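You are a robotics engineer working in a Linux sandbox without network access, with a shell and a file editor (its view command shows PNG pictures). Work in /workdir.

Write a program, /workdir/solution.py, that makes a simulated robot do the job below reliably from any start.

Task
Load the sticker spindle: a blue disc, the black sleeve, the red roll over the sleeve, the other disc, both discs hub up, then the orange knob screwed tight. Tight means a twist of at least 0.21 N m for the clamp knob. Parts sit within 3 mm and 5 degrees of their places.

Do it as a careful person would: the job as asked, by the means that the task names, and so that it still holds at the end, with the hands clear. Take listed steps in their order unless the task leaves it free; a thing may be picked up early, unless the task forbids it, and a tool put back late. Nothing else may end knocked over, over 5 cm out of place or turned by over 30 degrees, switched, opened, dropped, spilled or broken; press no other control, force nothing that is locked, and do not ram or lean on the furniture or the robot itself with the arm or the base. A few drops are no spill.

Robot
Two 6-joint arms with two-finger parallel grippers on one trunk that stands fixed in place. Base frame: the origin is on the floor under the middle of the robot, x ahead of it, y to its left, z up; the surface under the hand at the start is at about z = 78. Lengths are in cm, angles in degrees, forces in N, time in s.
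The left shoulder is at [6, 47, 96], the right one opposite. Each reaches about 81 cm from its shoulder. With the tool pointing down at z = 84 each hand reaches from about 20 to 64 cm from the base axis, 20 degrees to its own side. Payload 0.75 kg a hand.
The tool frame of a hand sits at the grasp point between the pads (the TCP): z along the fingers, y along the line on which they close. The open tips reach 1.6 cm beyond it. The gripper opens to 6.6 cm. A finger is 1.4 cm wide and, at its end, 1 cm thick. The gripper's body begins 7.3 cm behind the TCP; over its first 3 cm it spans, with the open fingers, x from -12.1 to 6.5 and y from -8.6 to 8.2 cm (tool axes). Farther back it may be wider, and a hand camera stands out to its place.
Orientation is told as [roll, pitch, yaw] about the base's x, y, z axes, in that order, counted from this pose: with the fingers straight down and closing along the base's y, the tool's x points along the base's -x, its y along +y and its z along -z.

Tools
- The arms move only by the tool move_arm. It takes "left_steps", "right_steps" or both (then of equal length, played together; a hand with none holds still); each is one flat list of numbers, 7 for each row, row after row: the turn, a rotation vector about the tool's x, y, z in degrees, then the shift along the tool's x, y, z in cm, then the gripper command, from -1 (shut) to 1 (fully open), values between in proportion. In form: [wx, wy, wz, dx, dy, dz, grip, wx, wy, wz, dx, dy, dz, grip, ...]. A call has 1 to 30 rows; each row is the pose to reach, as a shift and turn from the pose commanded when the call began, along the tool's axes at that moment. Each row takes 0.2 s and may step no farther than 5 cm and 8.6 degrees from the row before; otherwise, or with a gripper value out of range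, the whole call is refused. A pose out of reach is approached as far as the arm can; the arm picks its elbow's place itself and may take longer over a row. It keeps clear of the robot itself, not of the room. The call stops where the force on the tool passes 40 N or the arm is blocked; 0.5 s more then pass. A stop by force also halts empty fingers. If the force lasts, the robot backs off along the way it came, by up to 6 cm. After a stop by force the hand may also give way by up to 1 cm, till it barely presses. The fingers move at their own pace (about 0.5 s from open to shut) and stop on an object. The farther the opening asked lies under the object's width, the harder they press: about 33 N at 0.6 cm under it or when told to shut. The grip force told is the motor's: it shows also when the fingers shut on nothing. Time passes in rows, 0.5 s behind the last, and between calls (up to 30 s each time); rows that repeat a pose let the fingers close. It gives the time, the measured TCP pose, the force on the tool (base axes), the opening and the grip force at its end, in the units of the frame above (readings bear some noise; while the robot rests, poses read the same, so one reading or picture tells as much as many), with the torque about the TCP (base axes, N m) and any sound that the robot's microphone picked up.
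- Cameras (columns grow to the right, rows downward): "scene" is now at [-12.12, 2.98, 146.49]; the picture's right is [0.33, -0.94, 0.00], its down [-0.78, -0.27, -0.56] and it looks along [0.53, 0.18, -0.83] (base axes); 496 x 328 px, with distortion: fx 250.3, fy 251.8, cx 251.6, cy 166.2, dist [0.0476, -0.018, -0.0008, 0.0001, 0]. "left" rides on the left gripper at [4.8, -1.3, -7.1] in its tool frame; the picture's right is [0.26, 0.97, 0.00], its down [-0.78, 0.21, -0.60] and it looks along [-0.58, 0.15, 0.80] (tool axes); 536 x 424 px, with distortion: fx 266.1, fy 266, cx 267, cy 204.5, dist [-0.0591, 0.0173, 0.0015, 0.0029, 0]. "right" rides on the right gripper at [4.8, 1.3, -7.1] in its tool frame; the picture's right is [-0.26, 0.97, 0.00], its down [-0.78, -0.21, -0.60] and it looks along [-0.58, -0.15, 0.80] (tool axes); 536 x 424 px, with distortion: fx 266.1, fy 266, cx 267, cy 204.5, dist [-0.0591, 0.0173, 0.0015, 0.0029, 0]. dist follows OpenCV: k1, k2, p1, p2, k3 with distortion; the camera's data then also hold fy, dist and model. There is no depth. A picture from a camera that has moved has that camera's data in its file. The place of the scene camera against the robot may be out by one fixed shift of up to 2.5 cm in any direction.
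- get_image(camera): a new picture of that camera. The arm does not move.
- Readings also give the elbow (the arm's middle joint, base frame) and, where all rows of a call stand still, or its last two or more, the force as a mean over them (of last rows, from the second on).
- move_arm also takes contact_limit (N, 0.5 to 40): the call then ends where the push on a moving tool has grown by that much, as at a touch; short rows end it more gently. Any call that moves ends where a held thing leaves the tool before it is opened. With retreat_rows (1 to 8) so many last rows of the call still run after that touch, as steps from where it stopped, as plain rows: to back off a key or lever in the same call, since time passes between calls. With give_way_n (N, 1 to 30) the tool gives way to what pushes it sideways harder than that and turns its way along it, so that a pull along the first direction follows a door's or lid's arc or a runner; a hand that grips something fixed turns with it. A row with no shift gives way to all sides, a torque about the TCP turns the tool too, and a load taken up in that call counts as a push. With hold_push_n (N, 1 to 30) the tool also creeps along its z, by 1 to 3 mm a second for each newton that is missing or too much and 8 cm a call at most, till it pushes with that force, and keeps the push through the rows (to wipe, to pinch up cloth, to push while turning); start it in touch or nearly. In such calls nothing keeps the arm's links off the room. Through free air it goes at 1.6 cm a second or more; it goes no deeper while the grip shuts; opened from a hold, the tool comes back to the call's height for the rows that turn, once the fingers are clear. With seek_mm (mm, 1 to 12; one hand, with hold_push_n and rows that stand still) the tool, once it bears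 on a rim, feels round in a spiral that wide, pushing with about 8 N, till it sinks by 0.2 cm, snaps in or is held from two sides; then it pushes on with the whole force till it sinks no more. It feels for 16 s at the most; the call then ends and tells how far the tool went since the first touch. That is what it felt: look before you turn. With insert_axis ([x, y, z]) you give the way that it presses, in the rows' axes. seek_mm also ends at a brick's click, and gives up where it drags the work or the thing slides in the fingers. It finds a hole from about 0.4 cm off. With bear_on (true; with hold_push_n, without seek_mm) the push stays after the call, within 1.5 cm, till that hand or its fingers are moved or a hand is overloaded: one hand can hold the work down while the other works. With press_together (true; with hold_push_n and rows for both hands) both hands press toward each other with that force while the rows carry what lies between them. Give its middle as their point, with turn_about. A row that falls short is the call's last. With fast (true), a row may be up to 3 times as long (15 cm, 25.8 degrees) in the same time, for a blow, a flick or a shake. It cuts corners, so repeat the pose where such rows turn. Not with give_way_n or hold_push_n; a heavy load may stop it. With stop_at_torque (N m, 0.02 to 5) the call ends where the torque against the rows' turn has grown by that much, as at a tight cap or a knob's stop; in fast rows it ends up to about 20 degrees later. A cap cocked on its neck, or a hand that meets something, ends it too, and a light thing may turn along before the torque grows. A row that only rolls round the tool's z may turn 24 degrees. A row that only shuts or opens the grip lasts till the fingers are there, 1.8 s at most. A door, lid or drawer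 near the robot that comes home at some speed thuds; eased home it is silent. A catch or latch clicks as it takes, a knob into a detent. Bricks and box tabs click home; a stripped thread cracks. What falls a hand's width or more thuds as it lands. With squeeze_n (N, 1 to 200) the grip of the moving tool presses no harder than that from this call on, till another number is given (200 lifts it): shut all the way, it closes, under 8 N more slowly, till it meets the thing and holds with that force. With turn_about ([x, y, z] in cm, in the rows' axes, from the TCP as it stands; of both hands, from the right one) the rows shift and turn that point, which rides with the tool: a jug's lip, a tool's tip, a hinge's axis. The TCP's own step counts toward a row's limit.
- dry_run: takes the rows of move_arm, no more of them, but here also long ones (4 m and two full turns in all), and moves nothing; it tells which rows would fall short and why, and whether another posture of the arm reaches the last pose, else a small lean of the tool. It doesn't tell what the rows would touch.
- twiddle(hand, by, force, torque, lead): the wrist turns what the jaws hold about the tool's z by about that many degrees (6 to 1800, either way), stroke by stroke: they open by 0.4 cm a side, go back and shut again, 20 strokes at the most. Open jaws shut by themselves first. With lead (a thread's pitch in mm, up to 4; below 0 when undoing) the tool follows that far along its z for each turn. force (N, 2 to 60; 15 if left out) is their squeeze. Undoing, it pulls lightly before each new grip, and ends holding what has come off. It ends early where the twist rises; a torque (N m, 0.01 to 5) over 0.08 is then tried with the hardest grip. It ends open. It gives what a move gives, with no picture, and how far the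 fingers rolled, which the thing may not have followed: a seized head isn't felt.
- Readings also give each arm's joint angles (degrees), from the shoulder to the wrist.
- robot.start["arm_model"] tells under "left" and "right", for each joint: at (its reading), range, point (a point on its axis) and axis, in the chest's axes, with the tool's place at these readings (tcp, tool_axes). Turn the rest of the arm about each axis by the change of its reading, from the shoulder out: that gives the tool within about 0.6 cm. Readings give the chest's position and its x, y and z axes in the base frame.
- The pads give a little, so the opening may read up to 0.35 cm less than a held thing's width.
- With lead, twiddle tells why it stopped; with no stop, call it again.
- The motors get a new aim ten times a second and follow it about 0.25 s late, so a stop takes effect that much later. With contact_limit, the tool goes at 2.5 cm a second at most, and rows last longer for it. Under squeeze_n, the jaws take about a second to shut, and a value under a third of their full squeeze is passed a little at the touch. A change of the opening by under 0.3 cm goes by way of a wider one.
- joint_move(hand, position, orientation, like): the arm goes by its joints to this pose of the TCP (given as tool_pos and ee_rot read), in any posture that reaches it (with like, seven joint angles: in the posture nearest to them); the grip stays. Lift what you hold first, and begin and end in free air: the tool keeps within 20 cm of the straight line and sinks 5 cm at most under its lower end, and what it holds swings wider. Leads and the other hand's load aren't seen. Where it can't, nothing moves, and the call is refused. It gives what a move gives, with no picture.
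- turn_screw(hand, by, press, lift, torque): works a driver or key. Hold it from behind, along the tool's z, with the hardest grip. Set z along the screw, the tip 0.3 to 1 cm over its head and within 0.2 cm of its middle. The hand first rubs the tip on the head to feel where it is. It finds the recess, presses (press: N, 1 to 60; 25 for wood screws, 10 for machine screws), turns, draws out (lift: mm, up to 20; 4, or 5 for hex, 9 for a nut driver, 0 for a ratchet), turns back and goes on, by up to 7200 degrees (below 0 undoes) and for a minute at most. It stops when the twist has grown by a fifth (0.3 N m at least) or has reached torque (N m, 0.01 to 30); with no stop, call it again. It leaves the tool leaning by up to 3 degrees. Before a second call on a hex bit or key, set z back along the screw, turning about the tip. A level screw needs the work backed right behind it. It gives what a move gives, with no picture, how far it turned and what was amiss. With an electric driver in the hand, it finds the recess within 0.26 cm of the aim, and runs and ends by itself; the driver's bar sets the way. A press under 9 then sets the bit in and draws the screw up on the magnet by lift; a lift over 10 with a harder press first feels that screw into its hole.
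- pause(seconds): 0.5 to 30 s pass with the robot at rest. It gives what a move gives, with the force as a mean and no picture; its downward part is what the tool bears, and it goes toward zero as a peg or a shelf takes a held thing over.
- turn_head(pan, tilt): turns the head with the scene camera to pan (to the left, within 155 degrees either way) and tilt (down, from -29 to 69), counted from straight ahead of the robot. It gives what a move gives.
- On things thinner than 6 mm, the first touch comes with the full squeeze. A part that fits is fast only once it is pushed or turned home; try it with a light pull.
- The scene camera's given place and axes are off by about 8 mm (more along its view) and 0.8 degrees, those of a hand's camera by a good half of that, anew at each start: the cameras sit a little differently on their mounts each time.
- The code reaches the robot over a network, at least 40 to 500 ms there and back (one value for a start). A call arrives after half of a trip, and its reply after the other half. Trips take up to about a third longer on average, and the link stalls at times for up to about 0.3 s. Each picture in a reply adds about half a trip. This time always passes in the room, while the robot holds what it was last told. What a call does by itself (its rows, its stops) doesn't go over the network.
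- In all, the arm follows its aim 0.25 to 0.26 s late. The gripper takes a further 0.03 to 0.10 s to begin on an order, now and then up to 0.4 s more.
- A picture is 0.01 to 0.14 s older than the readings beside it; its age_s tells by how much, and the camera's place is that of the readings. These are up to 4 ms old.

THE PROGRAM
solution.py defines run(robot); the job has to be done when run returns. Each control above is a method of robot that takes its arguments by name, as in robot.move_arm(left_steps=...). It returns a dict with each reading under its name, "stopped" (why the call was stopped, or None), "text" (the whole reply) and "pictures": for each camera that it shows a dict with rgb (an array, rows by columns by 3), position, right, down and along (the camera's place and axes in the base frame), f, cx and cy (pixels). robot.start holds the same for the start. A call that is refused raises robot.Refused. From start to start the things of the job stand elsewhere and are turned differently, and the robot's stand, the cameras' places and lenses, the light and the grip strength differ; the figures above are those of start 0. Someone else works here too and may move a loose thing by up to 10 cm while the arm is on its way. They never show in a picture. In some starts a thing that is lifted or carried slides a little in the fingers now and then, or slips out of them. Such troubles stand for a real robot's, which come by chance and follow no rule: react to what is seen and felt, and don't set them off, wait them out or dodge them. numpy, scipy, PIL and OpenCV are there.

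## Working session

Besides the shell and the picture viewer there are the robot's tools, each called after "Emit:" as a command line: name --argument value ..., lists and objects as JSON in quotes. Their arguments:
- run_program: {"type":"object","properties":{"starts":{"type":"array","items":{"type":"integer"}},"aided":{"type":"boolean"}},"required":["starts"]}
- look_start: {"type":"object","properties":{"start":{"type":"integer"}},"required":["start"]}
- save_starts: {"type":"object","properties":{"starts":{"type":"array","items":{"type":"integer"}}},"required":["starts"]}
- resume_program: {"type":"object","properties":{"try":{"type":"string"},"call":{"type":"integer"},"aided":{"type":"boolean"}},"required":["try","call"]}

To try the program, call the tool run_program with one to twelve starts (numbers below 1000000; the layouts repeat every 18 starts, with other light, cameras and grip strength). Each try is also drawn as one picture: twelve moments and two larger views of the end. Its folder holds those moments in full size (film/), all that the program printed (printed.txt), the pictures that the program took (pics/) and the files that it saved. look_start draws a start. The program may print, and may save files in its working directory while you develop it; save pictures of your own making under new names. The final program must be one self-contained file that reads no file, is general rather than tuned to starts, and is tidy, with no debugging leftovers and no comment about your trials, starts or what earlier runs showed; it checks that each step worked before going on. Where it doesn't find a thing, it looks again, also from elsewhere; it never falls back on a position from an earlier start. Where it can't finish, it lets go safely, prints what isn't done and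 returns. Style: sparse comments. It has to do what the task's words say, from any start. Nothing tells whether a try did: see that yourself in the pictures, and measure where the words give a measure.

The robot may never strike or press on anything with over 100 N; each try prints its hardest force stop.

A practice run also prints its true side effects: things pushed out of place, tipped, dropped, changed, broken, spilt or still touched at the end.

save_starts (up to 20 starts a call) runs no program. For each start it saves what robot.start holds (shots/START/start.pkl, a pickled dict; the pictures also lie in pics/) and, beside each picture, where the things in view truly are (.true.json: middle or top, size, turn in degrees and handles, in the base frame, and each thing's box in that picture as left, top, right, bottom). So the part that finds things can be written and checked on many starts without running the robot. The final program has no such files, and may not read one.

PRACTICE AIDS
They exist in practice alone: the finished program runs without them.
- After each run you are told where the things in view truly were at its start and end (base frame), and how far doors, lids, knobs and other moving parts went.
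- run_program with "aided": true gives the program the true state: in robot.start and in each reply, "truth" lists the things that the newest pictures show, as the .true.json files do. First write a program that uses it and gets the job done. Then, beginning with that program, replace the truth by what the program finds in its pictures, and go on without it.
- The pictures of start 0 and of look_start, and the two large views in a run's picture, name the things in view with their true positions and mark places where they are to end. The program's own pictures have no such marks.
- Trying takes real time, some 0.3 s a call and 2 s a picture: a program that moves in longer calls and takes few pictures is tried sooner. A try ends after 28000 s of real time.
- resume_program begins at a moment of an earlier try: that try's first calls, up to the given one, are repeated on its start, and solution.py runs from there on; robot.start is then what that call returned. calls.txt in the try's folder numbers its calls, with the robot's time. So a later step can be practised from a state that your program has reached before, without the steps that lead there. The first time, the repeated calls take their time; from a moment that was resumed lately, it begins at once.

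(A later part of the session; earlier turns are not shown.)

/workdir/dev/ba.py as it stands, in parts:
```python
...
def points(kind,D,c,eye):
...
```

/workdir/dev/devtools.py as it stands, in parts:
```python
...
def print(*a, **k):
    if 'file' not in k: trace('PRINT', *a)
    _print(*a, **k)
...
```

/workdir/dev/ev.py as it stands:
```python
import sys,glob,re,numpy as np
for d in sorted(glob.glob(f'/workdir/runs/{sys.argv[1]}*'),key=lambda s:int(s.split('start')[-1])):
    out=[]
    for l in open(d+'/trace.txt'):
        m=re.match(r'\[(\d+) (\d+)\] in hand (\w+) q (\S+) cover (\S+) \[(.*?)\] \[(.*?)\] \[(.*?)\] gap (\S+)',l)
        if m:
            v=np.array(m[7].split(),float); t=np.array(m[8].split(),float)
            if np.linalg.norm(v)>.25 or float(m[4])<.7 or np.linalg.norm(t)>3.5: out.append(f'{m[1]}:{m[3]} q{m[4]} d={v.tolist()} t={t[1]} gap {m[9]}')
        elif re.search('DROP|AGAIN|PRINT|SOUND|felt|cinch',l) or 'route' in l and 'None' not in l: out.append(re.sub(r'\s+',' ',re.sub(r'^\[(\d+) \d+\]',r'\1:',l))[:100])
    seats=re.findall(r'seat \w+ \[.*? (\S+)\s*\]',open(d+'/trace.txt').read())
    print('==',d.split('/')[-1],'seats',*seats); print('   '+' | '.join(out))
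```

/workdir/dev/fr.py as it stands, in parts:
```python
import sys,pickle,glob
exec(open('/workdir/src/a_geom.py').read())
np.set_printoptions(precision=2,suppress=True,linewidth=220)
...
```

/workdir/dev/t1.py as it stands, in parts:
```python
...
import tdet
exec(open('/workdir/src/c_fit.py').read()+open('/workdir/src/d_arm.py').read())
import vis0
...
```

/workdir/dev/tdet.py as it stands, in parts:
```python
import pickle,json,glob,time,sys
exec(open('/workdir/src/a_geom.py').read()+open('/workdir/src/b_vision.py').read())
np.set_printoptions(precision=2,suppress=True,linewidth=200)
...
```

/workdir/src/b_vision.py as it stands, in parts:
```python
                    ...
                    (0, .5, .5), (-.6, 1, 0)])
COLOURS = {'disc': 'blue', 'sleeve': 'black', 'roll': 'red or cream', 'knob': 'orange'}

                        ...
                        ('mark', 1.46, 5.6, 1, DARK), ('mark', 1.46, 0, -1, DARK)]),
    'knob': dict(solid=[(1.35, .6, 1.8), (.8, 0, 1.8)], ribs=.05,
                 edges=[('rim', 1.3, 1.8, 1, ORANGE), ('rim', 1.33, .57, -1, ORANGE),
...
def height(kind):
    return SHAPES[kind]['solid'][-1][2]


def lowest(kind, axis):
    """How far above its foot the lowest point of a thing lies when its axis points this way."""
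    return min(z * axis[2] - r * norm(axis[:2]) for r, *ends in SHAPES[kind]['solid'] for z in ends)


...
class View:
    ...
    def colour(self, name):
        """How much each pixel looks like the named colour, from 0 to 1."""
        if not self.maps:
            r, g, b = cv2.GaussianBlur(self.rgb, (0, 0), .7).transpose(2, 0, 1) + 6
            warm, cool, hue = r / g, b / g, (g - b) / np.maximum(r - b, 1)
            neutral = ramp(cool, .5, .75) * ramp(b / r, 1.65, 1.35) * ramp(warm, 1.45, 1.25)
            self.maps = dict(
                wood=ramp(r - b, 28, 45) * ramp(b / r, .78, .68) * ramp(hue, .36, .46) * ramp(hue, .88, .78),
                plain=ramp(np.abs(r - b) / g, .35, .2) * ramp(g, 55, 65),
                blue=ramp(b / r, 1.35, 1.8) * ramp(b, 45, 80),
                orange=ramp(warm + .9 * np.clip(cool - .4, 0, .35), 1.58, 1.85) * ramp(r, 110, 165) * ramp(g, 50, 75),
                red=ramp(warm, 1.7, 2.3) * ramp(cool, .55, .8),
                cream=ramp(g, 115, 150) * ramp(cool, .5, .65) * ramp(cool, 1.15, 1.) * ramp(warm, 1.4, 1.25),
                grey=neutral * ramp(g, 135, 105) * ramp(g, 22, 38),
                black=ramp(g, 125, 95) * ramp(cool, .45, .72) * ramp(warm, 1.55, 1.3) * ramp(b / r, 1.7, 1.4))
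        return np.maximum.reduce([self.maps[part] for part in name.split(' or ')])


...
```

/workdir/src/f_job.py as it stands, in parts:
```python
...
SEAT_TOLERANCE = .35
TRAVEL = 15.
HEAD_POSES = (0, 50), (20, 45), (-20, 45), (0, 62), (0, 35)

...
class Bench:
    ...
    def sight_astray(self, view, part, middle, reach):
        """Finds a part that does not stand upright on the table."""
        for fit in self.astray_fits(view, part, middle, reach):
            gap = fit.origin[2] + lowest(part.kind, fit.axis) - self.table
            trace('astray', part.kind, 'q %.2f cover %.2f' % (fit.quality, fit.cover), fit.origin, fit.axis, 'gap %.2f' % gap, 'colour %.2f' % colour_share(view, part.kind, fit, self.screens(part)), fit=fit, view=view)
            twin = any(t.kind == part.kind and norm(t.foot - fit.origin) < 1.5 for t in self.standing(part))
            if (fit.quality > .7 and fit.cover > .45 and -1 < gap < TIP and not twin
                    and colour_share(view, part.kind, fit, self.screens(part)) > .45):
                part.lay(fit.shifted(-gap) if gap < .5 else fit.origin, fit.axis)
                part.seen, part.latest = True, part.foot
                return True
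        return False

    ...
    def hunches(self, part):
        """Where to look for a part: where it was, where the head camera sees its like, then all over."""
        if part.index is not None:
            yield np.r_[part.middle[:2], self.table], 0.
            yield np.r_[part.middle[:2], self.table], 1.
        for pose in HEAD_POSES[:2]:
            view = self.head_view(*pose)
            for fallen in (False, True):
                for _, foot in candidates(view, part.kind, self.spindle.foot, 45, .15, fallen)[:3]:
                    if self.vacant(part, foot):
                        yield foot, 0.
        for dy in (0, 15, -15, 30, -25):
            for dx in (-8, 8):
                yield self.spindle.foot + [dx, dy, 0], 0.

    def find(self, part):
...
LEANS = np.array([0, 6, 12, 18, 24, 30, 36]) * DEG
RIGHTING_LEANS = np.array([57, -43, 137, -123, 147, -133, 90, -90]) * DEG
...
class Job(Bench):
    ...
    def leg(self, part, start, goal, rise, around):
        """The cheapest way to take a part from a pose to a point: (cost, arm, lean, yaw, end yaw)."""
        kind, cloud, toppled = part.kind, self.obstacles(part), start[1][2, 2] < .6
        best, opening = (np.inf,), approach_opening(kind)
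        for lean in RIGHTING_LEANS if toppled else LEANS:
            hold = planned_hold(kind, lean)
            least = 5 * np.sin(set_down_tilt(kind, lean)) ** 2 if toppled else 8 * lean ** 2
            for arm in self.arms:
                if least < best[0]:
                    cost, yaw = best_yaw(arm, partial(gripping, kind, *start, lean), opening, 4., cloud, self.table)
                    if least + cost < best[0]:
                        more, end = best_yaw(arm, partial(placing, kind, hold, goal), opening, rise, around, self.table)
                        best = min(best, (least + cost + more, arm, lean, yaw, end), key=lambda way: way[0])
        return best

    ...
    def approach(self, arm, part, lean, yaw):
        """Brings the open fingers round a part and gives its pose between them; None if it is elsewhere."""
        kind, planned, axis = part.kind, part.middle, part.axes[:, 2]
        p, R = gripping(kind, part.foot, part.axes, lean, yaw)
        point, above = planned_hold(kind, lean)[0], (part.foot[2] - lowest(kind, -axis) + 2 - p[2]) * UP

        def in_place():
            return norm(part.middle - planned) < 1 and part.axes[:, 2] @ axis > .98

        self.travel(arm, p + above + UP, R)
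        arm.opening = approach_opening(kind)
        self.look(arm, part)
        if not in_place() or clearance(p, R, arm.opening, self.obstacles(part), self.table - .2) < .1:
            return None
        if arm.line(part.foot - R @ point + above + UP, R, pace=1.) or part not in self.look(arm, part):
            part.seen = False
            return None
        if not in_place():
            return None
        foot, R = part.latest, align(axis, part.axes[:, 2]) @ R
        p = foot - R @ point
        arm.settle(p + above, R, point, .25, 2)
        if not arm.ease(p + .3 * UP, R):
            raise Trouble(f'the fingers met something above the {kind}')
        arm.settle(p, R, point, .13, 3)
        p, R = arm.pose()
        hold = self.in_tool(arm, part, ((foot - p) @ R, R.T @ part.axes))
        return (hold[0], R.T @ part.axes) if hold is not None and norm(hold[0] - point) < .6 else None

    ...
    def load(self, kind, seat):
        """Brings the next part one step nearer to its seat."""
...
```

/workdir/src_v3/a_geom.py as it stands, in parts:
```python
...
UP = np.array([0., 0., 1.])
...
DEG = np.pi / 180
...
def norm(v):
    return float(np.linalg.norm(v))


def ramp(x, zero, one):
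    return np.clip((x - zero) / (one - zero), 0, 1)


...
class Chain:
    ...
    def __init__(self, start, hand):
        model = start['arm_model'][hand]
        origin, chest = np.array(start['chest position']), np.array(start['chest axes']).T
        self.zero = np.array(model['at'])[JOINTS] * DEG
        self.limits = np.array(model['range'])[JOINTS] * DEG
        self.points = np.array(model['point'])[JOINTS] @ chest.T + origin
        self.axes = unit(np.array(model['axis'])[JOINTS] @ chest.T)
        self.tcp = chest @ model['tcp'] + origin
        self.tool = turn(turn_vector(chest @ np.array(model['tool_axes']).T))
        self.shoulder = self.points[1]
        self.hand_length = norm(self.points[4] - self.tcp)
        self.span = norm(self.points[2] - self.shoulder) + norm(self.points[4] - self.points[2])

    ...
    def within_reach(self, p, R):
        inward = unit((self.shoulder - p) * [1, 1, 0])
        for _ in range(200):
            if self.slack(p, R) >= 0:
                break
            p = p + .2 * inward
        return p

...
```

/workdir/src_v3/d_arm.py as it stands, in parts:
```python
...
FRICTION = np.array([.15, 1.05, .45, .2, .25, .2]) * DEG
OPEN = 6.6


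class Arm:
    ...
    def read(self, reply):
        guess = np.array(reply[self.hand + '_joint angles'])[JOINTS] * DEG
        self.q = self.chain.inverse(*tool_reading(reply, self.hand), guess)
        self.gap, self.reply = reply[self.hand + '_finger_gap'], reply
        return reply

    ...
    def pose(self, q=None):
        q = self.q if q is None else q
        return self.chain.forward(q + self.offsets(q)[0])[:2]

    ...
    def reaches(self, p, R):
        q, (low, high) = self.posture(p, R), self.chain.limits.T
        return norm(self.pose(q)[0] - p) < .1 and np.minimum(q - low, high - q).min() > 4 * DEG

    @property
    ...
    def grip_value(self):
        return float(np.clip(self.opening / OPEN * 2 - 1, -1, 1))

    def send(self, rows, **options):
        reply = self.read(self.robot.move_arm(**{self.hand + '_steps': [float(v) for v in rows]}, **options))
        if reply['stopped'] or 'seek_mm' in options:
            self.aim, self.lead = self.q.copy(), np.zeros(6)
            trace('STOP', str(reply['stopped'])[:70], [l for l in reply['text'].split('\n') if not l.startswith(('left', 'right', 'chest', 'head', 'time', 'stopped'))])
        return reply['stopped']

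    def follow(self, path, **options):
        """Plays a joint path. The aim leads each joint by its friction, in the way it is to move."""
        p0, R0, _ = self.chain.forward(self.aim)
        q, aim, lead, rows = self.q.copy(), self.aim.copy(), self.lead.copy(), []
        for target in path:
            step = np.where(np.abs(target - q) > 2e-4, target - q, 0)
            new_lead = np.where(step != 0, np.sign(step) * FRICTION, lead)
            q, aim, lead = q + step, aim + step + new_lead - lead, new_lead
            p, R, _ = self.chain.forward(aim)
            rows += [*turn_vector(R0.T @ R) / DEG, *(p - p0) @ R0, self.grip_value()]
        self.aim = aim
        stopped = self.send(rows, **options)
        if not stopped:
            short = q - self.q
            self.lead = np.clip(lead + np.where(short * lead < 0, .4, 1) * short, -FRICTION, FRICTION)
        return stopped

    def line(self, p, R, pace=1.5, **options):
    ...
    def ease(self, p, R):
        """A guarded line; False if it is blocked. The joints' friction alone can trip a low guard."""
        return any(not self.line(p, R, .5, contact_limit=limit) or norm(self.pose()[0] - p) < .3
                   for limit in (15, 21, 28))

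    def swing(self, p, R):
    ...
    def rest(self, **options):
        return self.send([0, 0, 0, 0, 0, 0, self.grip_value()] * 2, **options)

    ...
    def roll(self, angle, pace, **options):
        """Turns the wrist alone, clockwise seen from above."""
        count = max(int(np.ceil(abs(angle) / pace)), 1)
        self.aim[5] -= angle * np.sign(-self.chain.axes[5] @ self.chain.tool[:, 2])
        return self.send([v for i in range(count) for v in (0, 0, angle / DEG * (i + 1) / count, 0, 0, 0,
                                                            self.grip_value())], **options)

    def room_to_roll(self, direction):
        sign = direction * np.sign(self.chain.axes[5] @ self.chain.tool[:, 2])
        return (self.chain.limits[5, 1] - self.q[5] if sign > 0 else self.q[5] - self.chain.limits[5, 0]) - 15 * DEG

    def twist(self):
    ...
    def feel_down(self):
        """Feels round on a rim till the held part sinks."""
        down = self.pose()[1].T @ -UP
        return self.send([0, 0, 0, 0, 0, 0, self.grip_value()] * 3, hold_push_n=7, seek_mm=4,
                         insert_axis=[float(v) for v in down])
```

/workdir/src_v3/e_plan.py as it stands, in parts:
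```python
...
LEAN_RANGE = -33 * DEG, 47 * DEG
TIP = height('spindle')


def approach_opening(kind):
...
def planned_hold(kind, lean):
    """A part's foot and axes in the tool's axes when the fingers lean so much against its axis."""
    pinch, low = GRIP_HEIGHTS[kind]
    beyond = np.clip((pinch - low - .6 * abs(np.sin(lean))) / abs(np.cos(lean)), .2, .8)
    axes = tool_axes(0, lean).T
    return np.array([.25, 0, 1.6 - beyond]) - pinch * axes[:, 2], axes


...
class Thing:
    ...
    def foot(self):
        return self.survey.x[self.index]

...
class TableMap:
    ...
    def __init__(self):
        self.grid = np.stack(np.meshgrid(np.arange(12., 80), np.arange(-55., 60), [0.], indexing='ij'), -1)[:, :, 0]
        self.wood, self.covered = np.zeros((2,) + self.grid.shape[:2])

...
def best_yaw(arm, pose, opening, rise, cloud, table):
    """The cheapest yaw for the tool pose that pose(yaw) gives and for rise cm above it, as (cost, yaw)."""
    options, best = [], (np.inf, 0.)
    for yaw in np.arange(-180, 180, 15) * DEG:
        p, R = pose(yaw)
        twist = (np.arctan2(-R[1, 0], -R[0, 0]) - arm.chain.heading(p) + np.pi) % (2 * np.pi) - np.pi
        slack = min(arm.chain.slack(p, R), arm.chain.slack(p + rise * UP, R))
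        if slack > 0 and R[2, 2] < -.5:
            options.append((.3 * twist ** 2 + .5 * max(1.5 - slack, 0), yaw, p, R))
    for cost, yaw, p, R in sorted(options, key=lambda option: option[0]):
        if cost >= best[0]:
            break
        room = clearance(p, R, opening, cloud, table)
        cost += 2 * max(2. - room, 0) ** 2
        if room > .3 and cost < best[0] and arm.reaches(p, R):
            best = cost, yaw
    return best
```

```bash
cd /workdir; python - <<'E'
def sub(p,*pairs):
    s=open(p).read()
    for a,b in pairs:
        assert s.count(a)==1,(p,a,s.count(a))
        s=s.replace(a,b)
    open(p,'w').write(s)
sub('src/b_vision.py',
("'knob': 'orange'}","'knob': 'orange or brass'}"),
("solid=[(1.35, .6, 1.8), (.8, 0, 1.8)]","solid=[(1.32, .6, 1.8), (.78, 0, 1.8)]"),
("""                red=ramp(warm""","""                brass=ramp(warm, 1.32, 1.2) * ramp(cool, .36, .46) * ramp(cool, .85, .75) * ramp(g, 50, 70),
                red=ramp(warm"""))
sub('src/d_arm.py',
("""        return norm(self.pose(q)[0] - p) < .1 and np.minimum(q - low, high - q).min() > 4 * DEG
""","""        return norm(self.pose(q)[0] - p) < .1 and np.minimum(q - low, high - q).min() > 4 * DEG and q[4] > WRIST_BEND
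"""),
("OPEN = 6.6\n","OPEN = 6.6\nWRIST_BEND = 12 * DEG  # a straighter wrist is singular\n"),
("""    def send(self, rows, **options):
        reply = self.read(self.robot.move_arm(**{self.hand + '_steps': [float(v) for v in rows]}, **options))
""","""    def send(self, rows, aim, **options):
        reply = self.read(self.robot.move_arm(**{self.hand + '_steps': [float(v) for v in rows]}, **options))
        self.aim = aim
"""),
("""        self.aim = aim
        stopped = self.send(rows, **options)
""","""        stopped = self.send(rows, aim, **options)
"""),
("""        return any(not self.line(p, R, .5, contact_limit=limit) or norm(self.pose()[0] - p) < .3
                   for limit in (15, 21, 28))
""","""        for limit in (15, 21, 28):
            if not self.line(p, R, .5, contact_limit=limit):
                return norm(self.pose()[0] - p) < 1.2
            if norm(self.pose()[0] - p) < .3:
                return True
        return False
"""),
("self.grip_value()] * 2, **options)","self.grip_value()] * 2, self.aim, **options)"),
("""        self.aim[5] -= angle * np.sign(-self.chain.axes[5] @ self.chain.tool[:, 2])
        return self.send([v for i in range(count) for v in (0, 0, angle / DEG * (i + 1) / count, 0, 0, 0,
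                                                            self.grip_value())], **options)
""","""        rows = [v for i in range(count) for v in (0, 0, angle / DEG * (i + 1) / count, 0, 0, 0, self.grip_value())]
        return self.send(rows, self.aim + np.eye(6)[5] * angle * self.chain.roll_sign, **options)
"""),
("""        sign = direction * np.sign(self.chain.axes[5] @ self.chain.tool[:, 2])
        return (self.chain.limits[5, 1] - self.q[5] if sign > 0 else self.q[5] - self.chain.limits[5, 0]) - 15 * DEG
""","""        return (direction * self.chain.roll_sign * (self.chain.limits[5] - self.q[5])).max() - 15 * DEG
"""),
("self.grip_value()] * 3, hold_push_n=7,","self.grip_value()] * 3, self.aim, hold_push_n=7,"))
sub('src/a_geom.py',
("        self.shoulder = self.points[1]\n","        self.shoulder, self.roll_sign = self.points[1], np.sign(self.axes[5] @ self.tool[:, 2])\n"))
sub('src/e_plan.py',
("np.arange(-55., 60)","np.arange(-70., 71)"),
("""        if room > .3 and cost < best[0] and arm.reaches(p, R):
""","""        high = arm.chain.within_reach(np.r_[p[:2], table + TRAVEL + 3], R)
        if room > .3 and cost < best[0] and arm.reaches(p, R) and arm.reaches(high, R):
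"""),
("TIP = height('spindle')\n","TIP = height('spindle')\nTRAVEL = 15.\n"))
sub('src/f_job.py',
("TRAVEL = 15.\n",""),
("HEAD_POSES = (0, 50), (20, 45), (-20, 45), (0, 62), (0, 35)","HEAD_POSES = (0, 50), (30, 45), (-30, 45), (0, 62), (0, 35)"),
("""            if (fit.quality > .7 and fit.cover > .45 and -1 < gap < TIP and not twin
""","""            if (fit.quality > .7 and fit.cover > (.45 if part.seen else .85) and -1 < gap < TIP and not twin
"""),
("for pose in HEAD_POSES[:2]:","for pose in HEAD_POSES[:3]:"),
("self.spindle.foot, 45, .15, fallen)[:3]","self.spindle.foot, 65, .15, fallen)[:2]"),
("""        for dy in (0, 15, -15, 30, -25):
            for dx in (-8, 8):
                yield self.spindle.foot + [dx, dy, 0], 0.
""","""        for y in (0, 18, -18, 36, -36, 54, -54):
            for x in (30, 50):
                yield np.array([x, y, self.table]), 0.
"""),
("""        point, above = planned_hold(kind, lean)[0], (part.foot[2] - lowest(kind, -axis) + 2 - p[2]) * UP
""","""        point, way = planned_hold(kind, lean)[0], UP if part.toppled else axis
        above = ((part.foot - p) @ way - lowest(kind, -axis if part.toppled else -UP) + 2) * way
"""),
("if not arm.ease(p + .3 * UP, R):","if not arm.ease(p + .3 * way, R):"),
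("""        for lean in RIGHTING_LEANS if toppled else LEANS:
""","""        for lean in RIGHTING_LEANS[:2 if kind == 'disc' else None] if toppled else LEANS:
"""))
E
sed -n 1,12p runs/016_start3/calls.txt | cut -c1-150; python dev/calls.py 016_start3 154 163 | cut -c1-220; python dev/s7.py | cut -c1-120 | head -5
```

```text
1 3.2 s move_arm
2 6.2 s move_arm
3 7.6 s turn_head
4 8.0 s get_image
5 12.6 s move_arm
6 13.0 s get_image
7 16.9 s move_arm
8 17.3 s get_image
9 23.6 s move_arm
10 24.1 s get_image
11 28.3 s move_arm
12 28.7 s get_image
154 get_image {'camera': 'right'}
155 296 r 4 [ -2.56 -11.06  -0.28   0.32  -0.34  -0.64   1.  ]  [36.3, -9.61, 87.24] [11.4, -21.2, 56.9] F [6.1, 5.9, -0.6] T [-0.17, 0.19, 0.14] 6.59 0.1  
156 299 r 9 [-0.49  1.94  0.51  2.39 -0.93  4.86  1.  ] {'contact_limit': 15} [37.52, -9.88, 84.55] [10.5, -22.5, 56.5] F [0.0, -1.4, 2.4] T [-0.05, 0.04, 0.01] 6.59 0.0 stopped in row 9 (right hand): the force on the to
157 302 r 5 [-1.44  2.49  0.06  1.55  0.99  1.89  1.  ] {'contact_limit': 21} [37.53, -9.84, 84.54] [10.4, -22.8, 56.6] F [6.0, -5.3, 16.2] T [-0.36, -0.05, 0.05] 6.59 0.2  
158 303 r 3 [-1.06  1.48 -0.01  0.86  0.8   1.28  1.  ]  [37.59, -9.76, 84.52] [10.4, -23.4, 56.5] F [7.1, -13.0, 25.2] T [-0.2, -0.62, -0.25] 6.6 0.2  
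159 305 r 3 [-1.26  2.41  0.32  1.06  0.87  1.21  1.  ]  [37.63, -9.78, 84.52] [10.5, -23.4, 56.3] F [1.4, 0.3, 5.3] T [-0.11, 0.15, 0.06] 6.59 0.3 stopped in row 3 (right hand): the force on the tool passed  
160 306 r 3 [-1.79  3.81  0.45  1.96  1.1   2.05  1.  ]  [37.58, -9.89, 84.51] [10.7, -23.0, 56.2] F [1.7, -9.2, 16.6] T [-0.11, -0.41, -0.13] 6.59 0.3  
161 get_image {'camera': 'right'}
162 311 r 7 [ 0.95 -2.62 -1.13 -4.51  1.73 -9.63  1.  ]  [36.43, -9.68, 91.45] [11.3, -20.8, 57.1] F [0.1, 0.3, -4.9] T [0.12, -0.15, -0.09] 6.59 0.0  
163 312 r 3 [ 1.28 -2.67  0.4  -1.08 -0.9  -1.55  1.  ]  [37.43, -9.75, 93.02] [10.7, -22.9, 56.3] F [-0.8, -0.6, -4.3] T [0.01, -0.06, -0.01] 6.59 0.1  
016_start1 224 knob cand 0.61 q 1.00 m 51 in 1.00 cov 1.00 col 0.56 gap 0.27 [ 0.01  0.01 -1.  ] 2.0s
016_start1 226 knob cand 0.52 q 1.00 m 47 in 1.00 cov 1.00 col 0.43 gap 0.10 [-0.05  0.02 -1.  ] 1.9s
016_start1 233 knob cand 0.74 q 1.00 m 47 in 1.00 cov 1.00 col 0.62 gap 0.11 [ 0.04  0.01 -1.  ] 1.7s
016_start1 235 knob cand 0.77 q 1.00 m 65 in 1.00 cov 1.00 col 0.67 gap -0.04 [ 0.05  0.   -1.  ] 1.5s
016_start1 237 knob cand 0.85 q 0.99 m 69 in 1.00 cov 1.00 col 0.57 gap -0.01 [ 0.04  0.   -1.  ] 1.8s
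```

```bash
cd /workdir; sed -i 's/self.screens(part)) > .45):/self.screens(part)) > .35):/' src/f_job.py; dev/mk.sh dev/x3.py; python dev/lint.py solution.py | grep -v "unused local"
```

```text
unused top {'time'}
unused attrs set()
unknown self attrs {'__dict__'}
long lines [241, 1539, 1566, 1569]
```

Emit:
run_program --starts '[1,2,4,6]'

```text
start 1: the program ran to its end; ended at 1879 s after 594 calls; force stops 0; side effects: stamp was pushed out of place; picture: runs/017_start1/film.png
truly, at the start (base frame, cm): guide disc middle [38.3, 13.4, 78.9], turned 74.0 degrees; core sleeve middle [32.6, -15.4, 80.2], turned -51.0 degrees; sticker roll middle [47.1, -24.5, 80.8], turned -126.0 degrees; guide disc middle [51.5, 8.5, 78.9], turned -95.0 degrees; clamp knob middle [34.3, -10.1, 78.9], turned 71.0 degrees; parcel scale tare button middle [57.6, -25.0, 84.4], slid to -0.0 (shut 0.0, open 0.2); parcel scale middle [69.5, -19.0, 97.0], turned -90.0 degrees; rubber stamp middle [66.0, -46.0, 90.9], turned -80.0 degrees
truly, at the end (base frame, cm): guide disc middle [38.3, 13.4, 78.9], turned 74.0 degrees; sticker roll middle [47.1, -24.5, 80.8], turned -126.0 degrees; guide disc middle [42.2, -7.5, 80.3], turned -154.0 degrees; clamp knob middle [34.3, -10.0, 78.9], turned 74.0 degrees
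truly, parts that move: parcel scale tare button slides from 0 (shut) to 2 (open) mm: -0 at the start, -0 to -0 on the way, -0 at the end; mode dial turns from -40 (shut) to 40 (open) degrees: -40 at the start, -40 to -40 on the way, -40 at the end; undo key slides from 0 (shut) to 3 (open) mm: -0 at the start, -0 to -0 on the way, -0 at the end; print key slides from 0 (shut) to 3 (open) mm: -0 at the start, -0 to -0 on the way, -0 at the end; feed key slides from 0 (shut) to 3 (open) mm: -0 at the start, -0 to -0 on the way, -0 at the end; terminal power switch turns from -12 (shut) to 12 (open) degrees: 12 at the start, 12 to 12 on the way, 12 at the end; top supply unit drawer slides from 0 (shut) to 445 (open) mm: 0 at the start, 0 to 0 on the way, 0 at the end; printer lid turns from 0 (shut) to 105 (open) degrees: -0 at the start, -0 to -0 on the way, -0 at the end
Trying again: dropped for the test
Trying again: dropped for the test
Trying again: the sleeve was not found
Trying again: the sleeve was not found
Trying again: the sleeve was not found
Trying again: the sleeve was not found
Trying again: the sleeve was not found
Trying again: the sleeve was not found
Stopped: the sleeve was not found
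Not done: the sleeve is not fitted, the roll is not fitted, the disc is not fitted, the knob is not fitted, the knob is not tight

start 2: the program ran to its end; ended at 1095 s after 540 calls; force stops 0; side effects: stamp tipped; stamp on the floor; spool knob on the floor; stamp was pushed out of place; stamp was dropped, not set down; picture: runs/017_start2/film.png
truly, at the start (base frame, cm): guide disc middle [37.2, 18.2, 78.9], turned 151.0 degrees; core sleeve middle [52.5, 16.6, 80.2], turned 74.0 degrees; sticker roll middle [42.9, -6.5, 80.8], turned 164.0 degrees; guide disc middle [54.5, 26.9, 78.9], turned -105.0 degrees; clamp knob middle [39.3, 3.4, 78.9], turned -65.0 degrees; parcel scale tare button middle [62.6, -10.0, 84.4], slid to -0.0 (shut 0.0, open 0.2)
truly, at the end (base frame, cm): guide disc middle [47.2, 7.4, 80.3], turned 151.0 degrees; sticker roll middle [47.3, 7.4, 82.6], turned -166.0 degrees; guide disc middle [47.2, 7.5, 86.5], turned -150.0 degrees
truly, parts that move: parcel scale tare button slides from 0 (shut) to 2 (open) mm: -0 at the start, -0 to -0 on the way, -0 at the end; feed key slides from 0 (shut) to 3 (open) mm: -0 at the start, -0 to -0 on the way, -0 at the end; mode dial turns from -40 (shut) to 40 (open) degrees: -40 at the start, -40 to -40 on the way, -40 at the end; undo key slides from 0 (shut) to 3 (open) mm: -0 at the start, -0 to -0 on the way, -0 at the end; print key slides from 0 (shut) to 3 (open) mm: -0 at the start, -0 to -0 on the way, -0 at the end; top supply unit drawer slides from 0 (shut) to 445 (open) mm: 0 at the start, 0 to 0 on the way, 0 at the end; stapler arm turns from 0 (shut) to 9 (open) degrees: -0 at the start, -0 to -0 on the way, -0 at the end; second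 supply unit drawer slides from 0 (shut) to 445 (open) mm: 0 at the start, 0 to 0 on the way, 0 at the end
Trying again: dropped for the test
Trying again: dropped for the test
Trying again: dropped for the test
Trying again: dropped for the test
Trying again: dropped for the test
Trying again: the knob was not found
Trying again: the knob was not found
Trying again: the knob was not found
Stopped: the knob was not found
Not done: the knob is not fitted, the knob is not tight

start 4: the program ran to its end; ended at 539 s after 348 calls; force stops 0; side effects: none; picture: runs/017_start4/film.png
truly, at the start (base frame, cm): guide disc middle [39.8, 24.5, 78.9], turned -92.0 degrees; core sleeve middle [37.1, -13.0, 80.2], turned -135.0 degrees; sticker roll middle [28.3, -16.2, 80.8], turned -28.0 degrees; guide disc middle [40.1, 12.5, 78.9], turned 107.0 degrees; clamp knob middle [48.6, 4.7, 78.9], turned 121.0 degrees; parcel scale tare button middle [52.6, -20.0, 84.4], slid to -0.0 (shut 0.0, open 0.2)
truly, at the end (base frame, cm): guide disc middle [37.1, -2.5, 86.5], turned -153.0 degrees; sticker roll middle [37.0, -2.5, 82.6], turned -27.0 degrees; guide disc middle [37.2, -2.5, 80.3], turned 93.0 degrees; clamp knob middle [37.2, -2.5, 88.3], turned 25.0 degrees; parcel scale tare button middle [52.6, -20.0, 84.4], slid to -0.0 (shut 0.0, open 0.2); rubber stamp middle [61.0, -41.0, 90.9], turned -80.0 degrees
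truly, parts that move: parcel scale tare button slides from 0 (shut) to 2 (open) mm: -0 at the start, -0 to -0 on the way, -0 at the end; undo key slides from 0 (shut) to 3 (open) mm: -0 at the start, -0 to -0 on the way, -0 at the end; print key slides from 0 (shut) to 3 (open) mm: -0 at the start, -0 to -0 on the way, -0 at the end; mode dial turns from -40 (shut) to 40 (open) degrees: -40 at the start, -40 to -40 on the way, -40 at the end; feed key slides from 0 (shut) to 3 (open) mm: -0 at the start, -0 to -0 on the way, -0 at the end
Trying again: dropped for the test
Trying again: dropped for the test
Trying again: dropped for the test
Trying again: dropped for the test
Trying again: dropped for the test
The spindle is loaded.

start 6: the program ran to its end; ended at 1739 s after 700 calls; force stops 0; side effects: none; picture: runs/017_start6/film.png
truly, at the start (base frame, cm): guide disc middle [30.6, 25.7, 78.9], turned 117.0 degrees; core sleeve middle [45.5, -7.1, 80.2], turned 64.0 degrees; sticker roll middle [37.4, 0.9, 80.8], turned -75.0 degrees; guide disc middle [44.9, 25.3, 78.9], turned 13.0 degrees; clamp knob middle [29.1, 3.4, 78.9], turned -104.0 degrees; parcel scale tare button middle [52.6, -5.0, 84.4], slid to -0.0 (shut 0.0, open 0.2); parcel scale middle [64.5, 1.0, 97.0], turned -90.0 degrees; rubber stamp middle [61.0, -26.0, 90.9], turned -80.0 degrees
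truly, at the end (base frame, cm): guide disc middle [37.3, 12.5, 80.3], turned 103.0 degrees; sticker roll middle [37.3, 12.5, 82.6], turned 1.0 degrees; guide disc middle [37.2, 12.6, 86.5], turned 29.0 degrees; clamp knob middle [37.2, 12.5, 88.3], turned 21.0 degrees; rubber stamp middle [61.0, -26.0, 90.9], turned -80.0 degrees; ink pad middle [63.0, -40.0, 87.8], turned -90.0 degrees
truly, parts that move: parcel scale tare button slides from 0 (shut) to 2 (open) mm: -0 at the start, -0 to -0 on the way, -0 at the end; undo key slides from 0 (shut) to 3 (open) mm: -0 at the start, -0 to -0 on the way, -0 at the end; print key slides from 0 (shut) to 3 (open) mm: -0 at the start, -0 to -0 on the way, -0 at the end; mode dial turns from -40 (shut) to 40 (open) degrees: -40 at the start, -40 to -40 on the way, -40 at the end; terminal power switch turns from -12 (shut) to 12 (open) degrees: 12 at the start, 12 to 12 on the way, 12 at the end; feed key slides from 0 (shut) to 3 (open) mm: -0 at the start, -0 to -0 on the way, -0 at the end
Trying again: dropped for the test
Trying again: dropped for the test
Trying again: dropped for the test
Trying again: dropped for the test
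Trying again: dropped for the test
Trying again: the fingers met something above the knob
The spindle is loaded.
```

View /workdir/runs/017_start1/film.png

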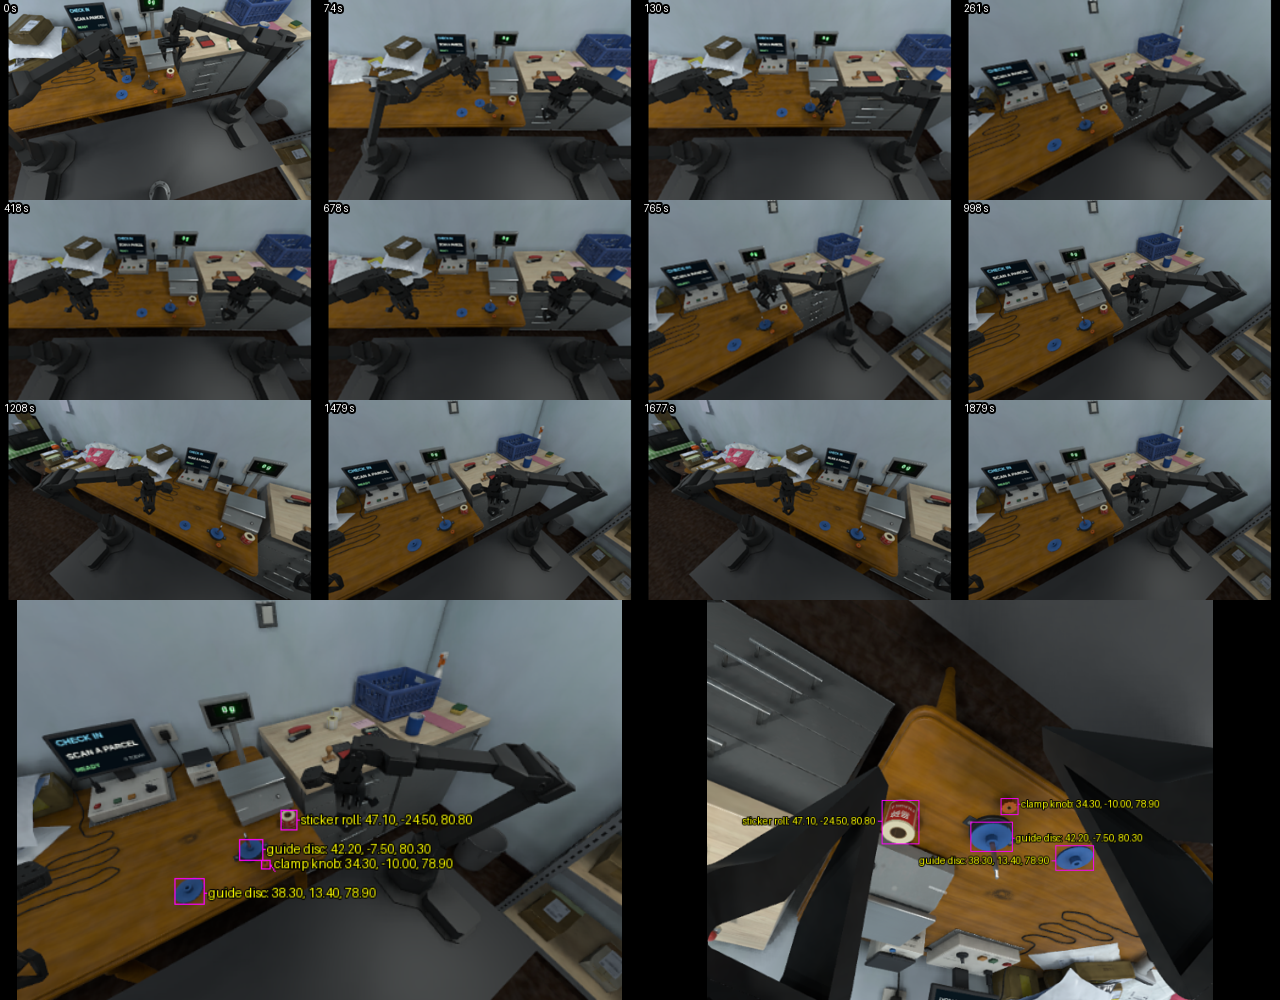

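```bash
cd /workdir; python dev/ev.py 017 | cut -c1-1300
```

```text
== 017_start1 seats 1.42
   36: DROP disc way [4.72 8.03 9.33]  | 37: SOUND heard: thud  | 37: PRINT Trying again: dropped for the test  | 67:disc q0.69 d=[-0.1, -0.02, -0.02] t=1.46 gap 2.23 | 88: DROP sleeve way [-6.03 -4.89 12.34]  | 89: SOUND heard: thud  | 89: PRINT Trying again: dropped for the test  | 90: SOUND heard: thud  | 159: PRINT Trying again: the sleeve was not found  | 230: PRINT Trying again: the sleeve was not found  | 303: PRINT Trying again: the sleeve was not found  | 379: PRINT Trying again: the sleeve was not found  | 451: PRINT Trying again: the sleeve was not found  | 520: PRINT Trying again: the sleeve was not found  | 592: PRINT Stopped: the sleeve was not found  | 594: PRINT Not done: the sleeve is not fitted, the roll is not fitted, the disc is not fitted, the k
== 017_start2 seats 1.2 3.22 1.99 7.59
   36: DROP disc way [-10.01 10.78 8.58]  | 37: SOUND heard: thud  | 37: PRINT Trying again: dropped for the test  | 88: DROP sleeve way [ 4.6 8.07 12.83]  | 89: SOUND heard: thud  | 89: PRINT Trying again: dropped for the test  | 93: route sleeve 0.47 left [ -43. -180. -30.] [44. 28. 78.2]  | 101:sleeve q0.91 d=[0.13, 0.08, -0.23] t=-0.3 gap 4.39 | 160: DROP roll way [-2.72 -8.76 6.34]  | 161: PRINT Trying again: dropped for the test  | 220: DROP disc way [ 4.02 10.64 5.56]  | 221: PRINT Trying again: dropped for the test  | 245:disc q0.67 d=[-0.01, 0.0, 0.0] t=-0.25 gap 2.24 | 249:disc q0.69 d=[0.0, 0.01, -0.0] t=-0.24 gap 2.24 | 270: DROP knob axis [-0.06 0.19 13.17]  | 271: PRINT Trying again: dropped for the test  | 272: SOUND heard: thud, thud  | 306: SOUND heard: thud, thud  | 339: PRINT Trying again: the knob was not found  | 404: PRINT Trying again: the knob was not found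  | 471: PRINT Trying again: the knob was not found  | 538: PRINT Stopped: the knob was not found  | 540: PRINT Not done: the knob is not fitted, the knob is not tight 
== 017_start4 seats 1.36 3.2 1.67 7.49 9.93 9.43
   36: DROP disc way [1.23 5.99 6.79]  | 37: PRINT Trying again: dropped for the test  | 46: AGAIN disc  | 95: DROP sleeve tilt [ 0.42 -7.08 10.76]  | 96: SOUND heard: thud  | 96: PRINT Trying again: dropped for the test  | 147: DROP roll tilt [ -9.93 -15.21 13.33]  | 148: SOUND heard: thud  | 148: PRINT Trying again: dropped for the test  | 202: DROP disc way [ 2.8 26.86 7.29]  | 203: PRINT Trying again: dropped for the test  | 253: DROP knob tilt [ 5.09 1.76 12.84]  | 254: PRINT Trying again: dropped for the test  | 277: felt [ 0.15 -0.04 9.85]  | 341: cinch [0.18 0.22 0.26 0.26 0.2 0.21 0.33 0.35] 0.039513560841806246  | 348: PRINT The spindle is loaded. 
== 017_start6 seats 1.37 3.18 1.89 7.38 9.92 9.35
   41: DROP disc way [-5.82 11.19 8.19]  | 42: PRINT Trying again: dropped for the test  | 90: DROP sleeve way [ 7.51 -17.65 11.33]  | 91: SOUND heard: thud  | 91: PRINT Trying again: dropped for the test  | 108: AGAIN sleeve  | 156: DROP roll way [ 0. -4.8 12.25]  | 157: SOUND heard: thud  | 157: PRINT Trying again: dropped for the test  | 160: route roll 5.11 left [ -90. -180. -15.] [32. 40. 78.09]  | 183: route roll 0.01 left [-133. -180. 0.] [44. 40. 78.1]  | 191:roll q0.91 d=[0.03, -0.06, -0.25] t=-0.05 gap 6.59 | 231: felt [ 0. -0.38 3.12]  | 242: felt [ 0.31 -0.24 1.76]  | 243:roll q0.89 d=[0.25, -0.02, -0.07] t=2.69 gap 5.37 | 261: DROP disc way [ 5.14 8.42 10.47]  | 262: SOUND heard: thud  | 262: PRINT Trying again: dropped for the test  | 310: DROP knob way [-6.83 -7.75 6.9 ]  | 311: PRINT Trying again: dropped for the test  | 316: route knob 5.66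 right [147. 0. 60.] [26. 0. 78.07]  | 342: route knob 5.01 right [90. 0. 60.] [36. 0. 78.05]  | 347: AGAIN knob  | 347: route knob 5.01 right [ -90. -180. 60.] [36. 0. 78.06]  | 352: AGAIN knob  | 356: route knob 5.22 right [90. 0. 60.] [36. 0. 78.05]  | 361: AGAIN knob  | 365: route knob 5.01 right [90. 0. 60.] [36. 0. 78.05]  | 370: AGAIN knob  | 374: route knob 1.21 left [ 57. -15. -60.] [26. 0. 78.05]  | 385: AGAIN knob  |
```

```bash
cd /workdir; python - <<'E'
import pickle,numpy as np
np.set_printoptions(precision=0,suppress=True)
for d,a,b in (('017_start1',90,160),('017_start2',272,340)):
    L=pickle.load(open(f'runs/{d}/log.pkl','rb')); print(d)
    for i in range(a,b):
        n,k,o=L[i]
        if n=='move_arm' and L[i+1][0]=='get_image':
            h='left' if 'left_steps' in k else 'right'
            print(i,h[0],np.array(o[h+'_tool_pos']),np.array(o[h+'_ee_rot']),end=' | ')
    print()
E
sed -n '/^\[3[0-9][0-9] /p' runs/017_start6/trace.txt | grep -v "disc\|roll" | cut -c1-150 | sed -n 1,75p
```

```text
017_start1
92 r [ 35. -14.  99.] [-2.  2. 49.] | 94 r [ 37. -15.  99.] [  1.   3. 106.] | 99 l [71. 42. 94.] [ -4. -28.  -2.] | 102 r [39. -6. 98.] [-2. -2. 52.] | 104 r [39. -6. 98.] [-2. -2. 52.] | 109 r [39. -6. 98.] [-2. -2. 52.] | 111 r [ 39. -14.  98.] [-2.  2. 46.] | 113 r [39. -6. 98.] [-2. -2. 52.] | 118 r [39. -6. 98.] [-2. -2. 52.] | 120 r [ 40. -14.  98.] [-2.  2. 45.] | 122 r [40. -6. 99.] [-2. -3. 51.] | 125 l [72. 41. 94.] [ -5. -28.  -1.] | 127 l [29.  1. 99.] [ -1.  -0. -62.] | 129 l [45.  5. 98.] [ -4. -16. -45.] | 131 l [28. 19. 99.] [ -3.  -1. -48.] | 133 l [48. 18. 99.] [ -4.   0. -33.] | 136 r [ 29. -20.  98.] [-2.  3. 51.] | 138 r [ 48. -20.  99.] [-2.  2. 33.] | 141 l [28. 36. 99.] [ -4.   0. -23.] | 143 l [48. 36. 99.] [ -3.   1.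 -12.] | 146 r [ 28. -38.  99.] [-2.  3. 25.] | 148 r [ 47. -37.  99.] [-2.  3. 14.] | 151 l [28. 53. 99.] [-4.  1. 18.] | 153 l [48. 53. 99.] [-3.  0. 11.] | 156 r [ 27. -54.  98.] [ -1.   3. -16.] | 158 r [ 47. -54.  98.] [-2.  3. -9.] | 
017_start2
274 l [45. 11. 98.] [  3.  -1. -44.] | 276 l [42.  8. 98.] [  4. -10.   3.] | 281 r [ 68. -45.  94.] [ -3. -22.   4.] | 284 l [79. 43. 93.] [  4. -55.  -7.] | 287 r [ 76. -38.  94.] [ -4. -48.  11.] | 292 l [79. 43. 92.] [  4. -55.  -7.] | 295 r [ 75. -37.  96.] [ -3. -45.  11.] | 300 r [ 68. -44.  94.] [ -3. -22.   5.] | 302 r [ 74. -34.  93.] [ -5. -43.  16.] | 304 r [ 68. -30.  94.] [ -4. -28.  19.] | 306 r [29. -2. 99.] [-5.  1. 66.] | 308 r [45. -5. 98.] [ -3. -14.  50.] | 311 l [29. 21. 99.] [  3.   4. -52.] | 313 l [47. 20. 98.] [  2.   4. -34.] | 316 r [ 29. -20.  98.] [-3.  2. 54.] | 318 r [ 48. -19.  98.] [-4.  2. 36.] | 321 l [27. 38. 99.] [  2.   4. -26.] | 323 l [47. 38. 99.] [  2.   4. -15.] | 326 r [ 28. -37.  99.] [-3.  2. 28.] | 328 r [ 48. -36.  98.] [-3.  2. 17.] | 331 l [26. 53. 99.] [ 1.  5. 15.] | 333 l [47. 54. 99.] [2. 4. 8.] | 336 r [ 28. -54.  99.] [ -2.   2. -13.] | 338 r [ 48. -53.  98.] [-4.  2. -6.] | 
[300 538] left knob loose q 1.00 cover 1.00 [-0.    0.02 -0.08]
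[303 542] in hand knob q 1.00 cover 1.00 [ 0.03 -0.01  2.18] [-0.16  0.    0.08] [ 0.09  0.28 -0.  ] gap 4.81
[306 546] in hand knob q 1.00 cover 0.79 [-0.12  0.04  2.12] [-0.14  0.04 -0.06] [-0.01 -0.36  0.  ] gap 2.69
[308 549] in hand knob q 1.00 cover 0.79 [-0.13  0.04  2.13] [-0.02 -0.    0.01] [ 0.08 -0.28  0.  ] gap 2.69
[310 554] DROP knob way [-6.83 -7.75  6.9 ]
[311 556] PRINT Trying again: dropped for the test
[316 562] left knob lost q 0.76 cover 1.00 [ 5.05 -5.51 -0.01]
[316 562] astray knob q 0.16 cover 1.00 [36.73 12.12 88.7 ] [-0.  0.  1.] gap 10.60 colour 0.00
[316 562] astray knob q 1.00 cover 1.00 [32.64  1.82 80.03] [ 0.07 -0.04 -1.  ] gap 0.04 colour 0.73
[316 562] route knob 5.66 right [147.   0.  60.] [26.    0.   78.07]
[319 579] right knob fallen q 0.74 cover 1.00 [-0.07  0.2   0.2 ]
[319 579] right knob fallen q 0.74 cover 1.00 [-0.07  0.2   0.2 ]
[319 579] astray knob q 1.00 cover 1.00 [32.59  1.94 80.3 ] [ 0.06  0.   -1.  ] gap 0.35 colour 0.94
[321 583] right knob fallen q 0.70 cover 1.00 [-0.02  0.05 -0.1 ]
[321 583] right knob fallen q 0.70 cover 1.00 [-0.02  0.05 -0.1 ]
[321 583] astray knob q 1.00 cover 1.00 [32.61  1.94 80.07] [ 0.02  0.01 -1.  ] gap 0.17 colour 0.81
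[324 588] in hand knob q 0.94 cover 1.00 [0.74 0.06 0.33] [ 0.05  0.04 -0.16] [ 0.39 -1.41  0.26] gap 4.83
[327 592] in hand knob q 1.00 cover 0.83 [0.74 0.02 0.38] [0.04 0.02 0.07] [-0.05 -0.11 -0.03] gap 2.66
[329 595] in hand knob q 1.00 cover 0.83 [0.73 0.01 0.39] [-0.01 -0.01  0.02] [ 0.01 -0.07  0.01] gap 2.66
[331 602] in hand knob q 0.95 cover 0.82 [0.83 0.05 0.18] [ 0.1   0.03 -0.21] [ 0.61 -1.66  0.41] gap 2.66
[332 609]   lower 1.50 [-0.39 -0.46  2.91] [-2.3, -6.0, 3.9] None
[333 609] in hand knob q 0.83 cover 0.82 [0.86 0.05 0.14] [ 0.06  0.03 -0.01] [ 0.54 -2.87  0.38] gap 2.66
[334 612]   lower 0.00 [-0.17  0.2   1.74] [-2.6, -4.6, 4.7] None
[335 613]   lower 0.00 [-0.15  0.21  1.74] [-2.3, -2.4, 3.1] None
[336 614]   lower 0.00 [-0.13  0.24  1.75] [-1.6, -3.9, 2.1] None
[337 615]   lower 0.00 [-0.1   0.28  1.76] [-1.6, -4.1, 3.1] None
[342 628] left knob lost q 0.30 cover 1.00 [ 2.39 -1.62 -0.08]
[342 628] astray knob q 0.21 cover 0.49 [36.53 12.25 88.03] [-0.  0.  1.] gap 9.96 colour 0.01
[342 628] astray knob q 0.83 cover 1.00 [25.79  0.34 79.51] [ 0.53  0.85 -0.03] gap 0.07 colour 1.00
[342 628] route knob 5.01 right [90.  0. 60.] [36.    0.   78.05]
[345 644] right knob fallen q 0.42 cover 1.00 [0.03 0.09 0.08]
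[345 644] right knob fallen q 0.44 cover 1.00 [0.03 0.09 0.08]
[345 644] astray knob q 0.80 cover 1.00 [25.93  0.54 79.21] [0.52 0.85 0.08] gap -0.11 colour 0.98
[347 648] right knob fallen q 0.43 cover 1.00 [-0.09 -0.13  0.16]
[347 648] right knob fallen q 0.45 cover 1.00 [0.08 0.13 0.13]
[347 648] astray knob q 0.69 cover 1.00 [25.84  0.4  79.34] [0.52 0.85 0.01] gap -0.02 colour 0.82
[347 648] astray knob q 0.70 cover 1.00 [27.04  2.39 79.49] [-0.52 -0.85 -0.04] gap 0.04 colour 0.78
[347 648] AGAIN knob
[347 648] route knob 5.01 right [ -90. -180.   60.] [36.    0.   78.06]
[350 662] right knob fallen q 0.42 cover 1.00 [-0.32 -0.48  0.11]
[350 662] right knob fallen q 0.42 cover 1.00 [-0.32 -0.48  0.12]
[350 662] astray knob q 0.85 cover 1.00 [27.11  2.48 79.85] [-0.52 -0.84 -0.18] gap 0.15 colour 1.00
[352 667] right knob fallen q 0.47 cover 1.00 [-0.18 -0.29  0.  ]
[352 667] right knob fallen q 0.40 cover 1.00 [-0.24 -0.37 -0.03]
[352 667] astray knob q 0.62 cover 1.00 [27.05  2.41 79.64] [-0.52 -0.85 -0.09] gap 0.10 colour 0.73
[352 667] astray knob q 0.69 cover 1.00 [27.08  2.43 79.27] [-0.52 -0.85  0.03] gap -0.09 colour 0.74
[352 667] astray knob q 0.68 cover 1.00 [27.07  2.42 79.31] [-0.52 -0.85  0.03] gap -0.05 colour 0.74
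[352 667] AGAIN knob
[356 680] left knob lost q 0.40 cover 1.00 [ 1.71 -3.6  -0.07]
[356 680] astray knob q 0.16 cover 1.00 [36.56 12.36 87.97] [0. 0. 1.] gap 9.90 colour 0.01
[356 680] astray knob q 0.89 cover 1.00 [25.82  0.33 79.55] [ 0.49  0.87 -0.05] gap 0.07 colour 1.00
[356 680] route knob 5.22 right [90.  0. 60.] [36.    0.   78.05]
[359 697] right knob fallen q 0.40 cover 1.00 [-0.03  0.03  0.12]
[359 697] right knob fallen q 0.40 cover 1.00 [-0.01  0.04  0.08]
[359 697] astray knob q 0.83 cover 1.00 [25.92  0.51 79.15] [0.52 0.85 0.07] gap -0.18 colour 0.97
[361 701] right knob fallen q 0.42 cover 1.00 [-0.01 -0.01  0.11]
[361 701] right knob fallen q 0.48 cover 1.00 [ 0.14  0.19 -0.04]
[361 701] astray knob q 0.67 cover 1.00 [25.85  0.45 79.36] [0.52 0.85 0.01] gap -0.01 colour 0.82
[361 701] astray knob q 0.66 cover 1.00 [27.06  2.45 79.53] [-0.52 -0.85 -0.05] gap 0.05 colour 0.75
[361 701] AGAIN knob
[365 714] left knob lost q 0.35 cover 1.00 [ 2.42 -1.99 -0.02]
[365 714] astray knob q 0.19 cover 0.76 [36.94 12.3  87.54] [0. 0. 1.] gap 9.47 colour 0.01
[365 714] astray knob q 0.87 cover 1.00 [25.77  0.4  79.57] [ 0.55  0.83 -0.03] gap 0.13 colour 1.00
[365 714] route knob 5.01 right [90.  0. 60.] [36.    0.   78.05]
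[368 731] right knob fallen q 0.40 cover 1.00 [-0.01  0.    0.07]
[368 731] right knob fallen q 0.43 cover 1.00 [-0.03 -0.    0.1 ]
[368 731] astray knob q 0.70 cover 1.00 [25.86  0.44 79.32] [0.52 0.85 0.04] gap -0.03 colour 0.94
[370 736] right knob fallen q 0.59 cover 1.00 [ 0.24  0.27 -0.21]
[370 736] right knob fallen q 0.54 cover 1.00 [ 0.24  0.27 -0.13]
[370 736] astray knob q 0.68 cover 1.00 [25.87  0.47 79.38] [0.53 0.85 0.01] gap 0.01 colour 0.82
[370 736] astray knob q 0.69 cover 1.00 [25.88  0.47 79.37] [0.52 0.85 0.  ] gap -0.00 colour 0.82
[370 736] AGAIN knob
[374 748] left knob lost q 0.34 cover 1.00 [ 2.23 -2.17 -0.03]
[374 748] astray knob q 0.22 cover 0.82 [36.95 12.61 87.42] [0. 0. 1.] gap 9.36 colour 0.00
[374 748] astray knob q 0.88 cover 1.00 [27.1   2.25 79.39] [-0.6  -0.79  0.12] gap 0.10 colour 0.99
```

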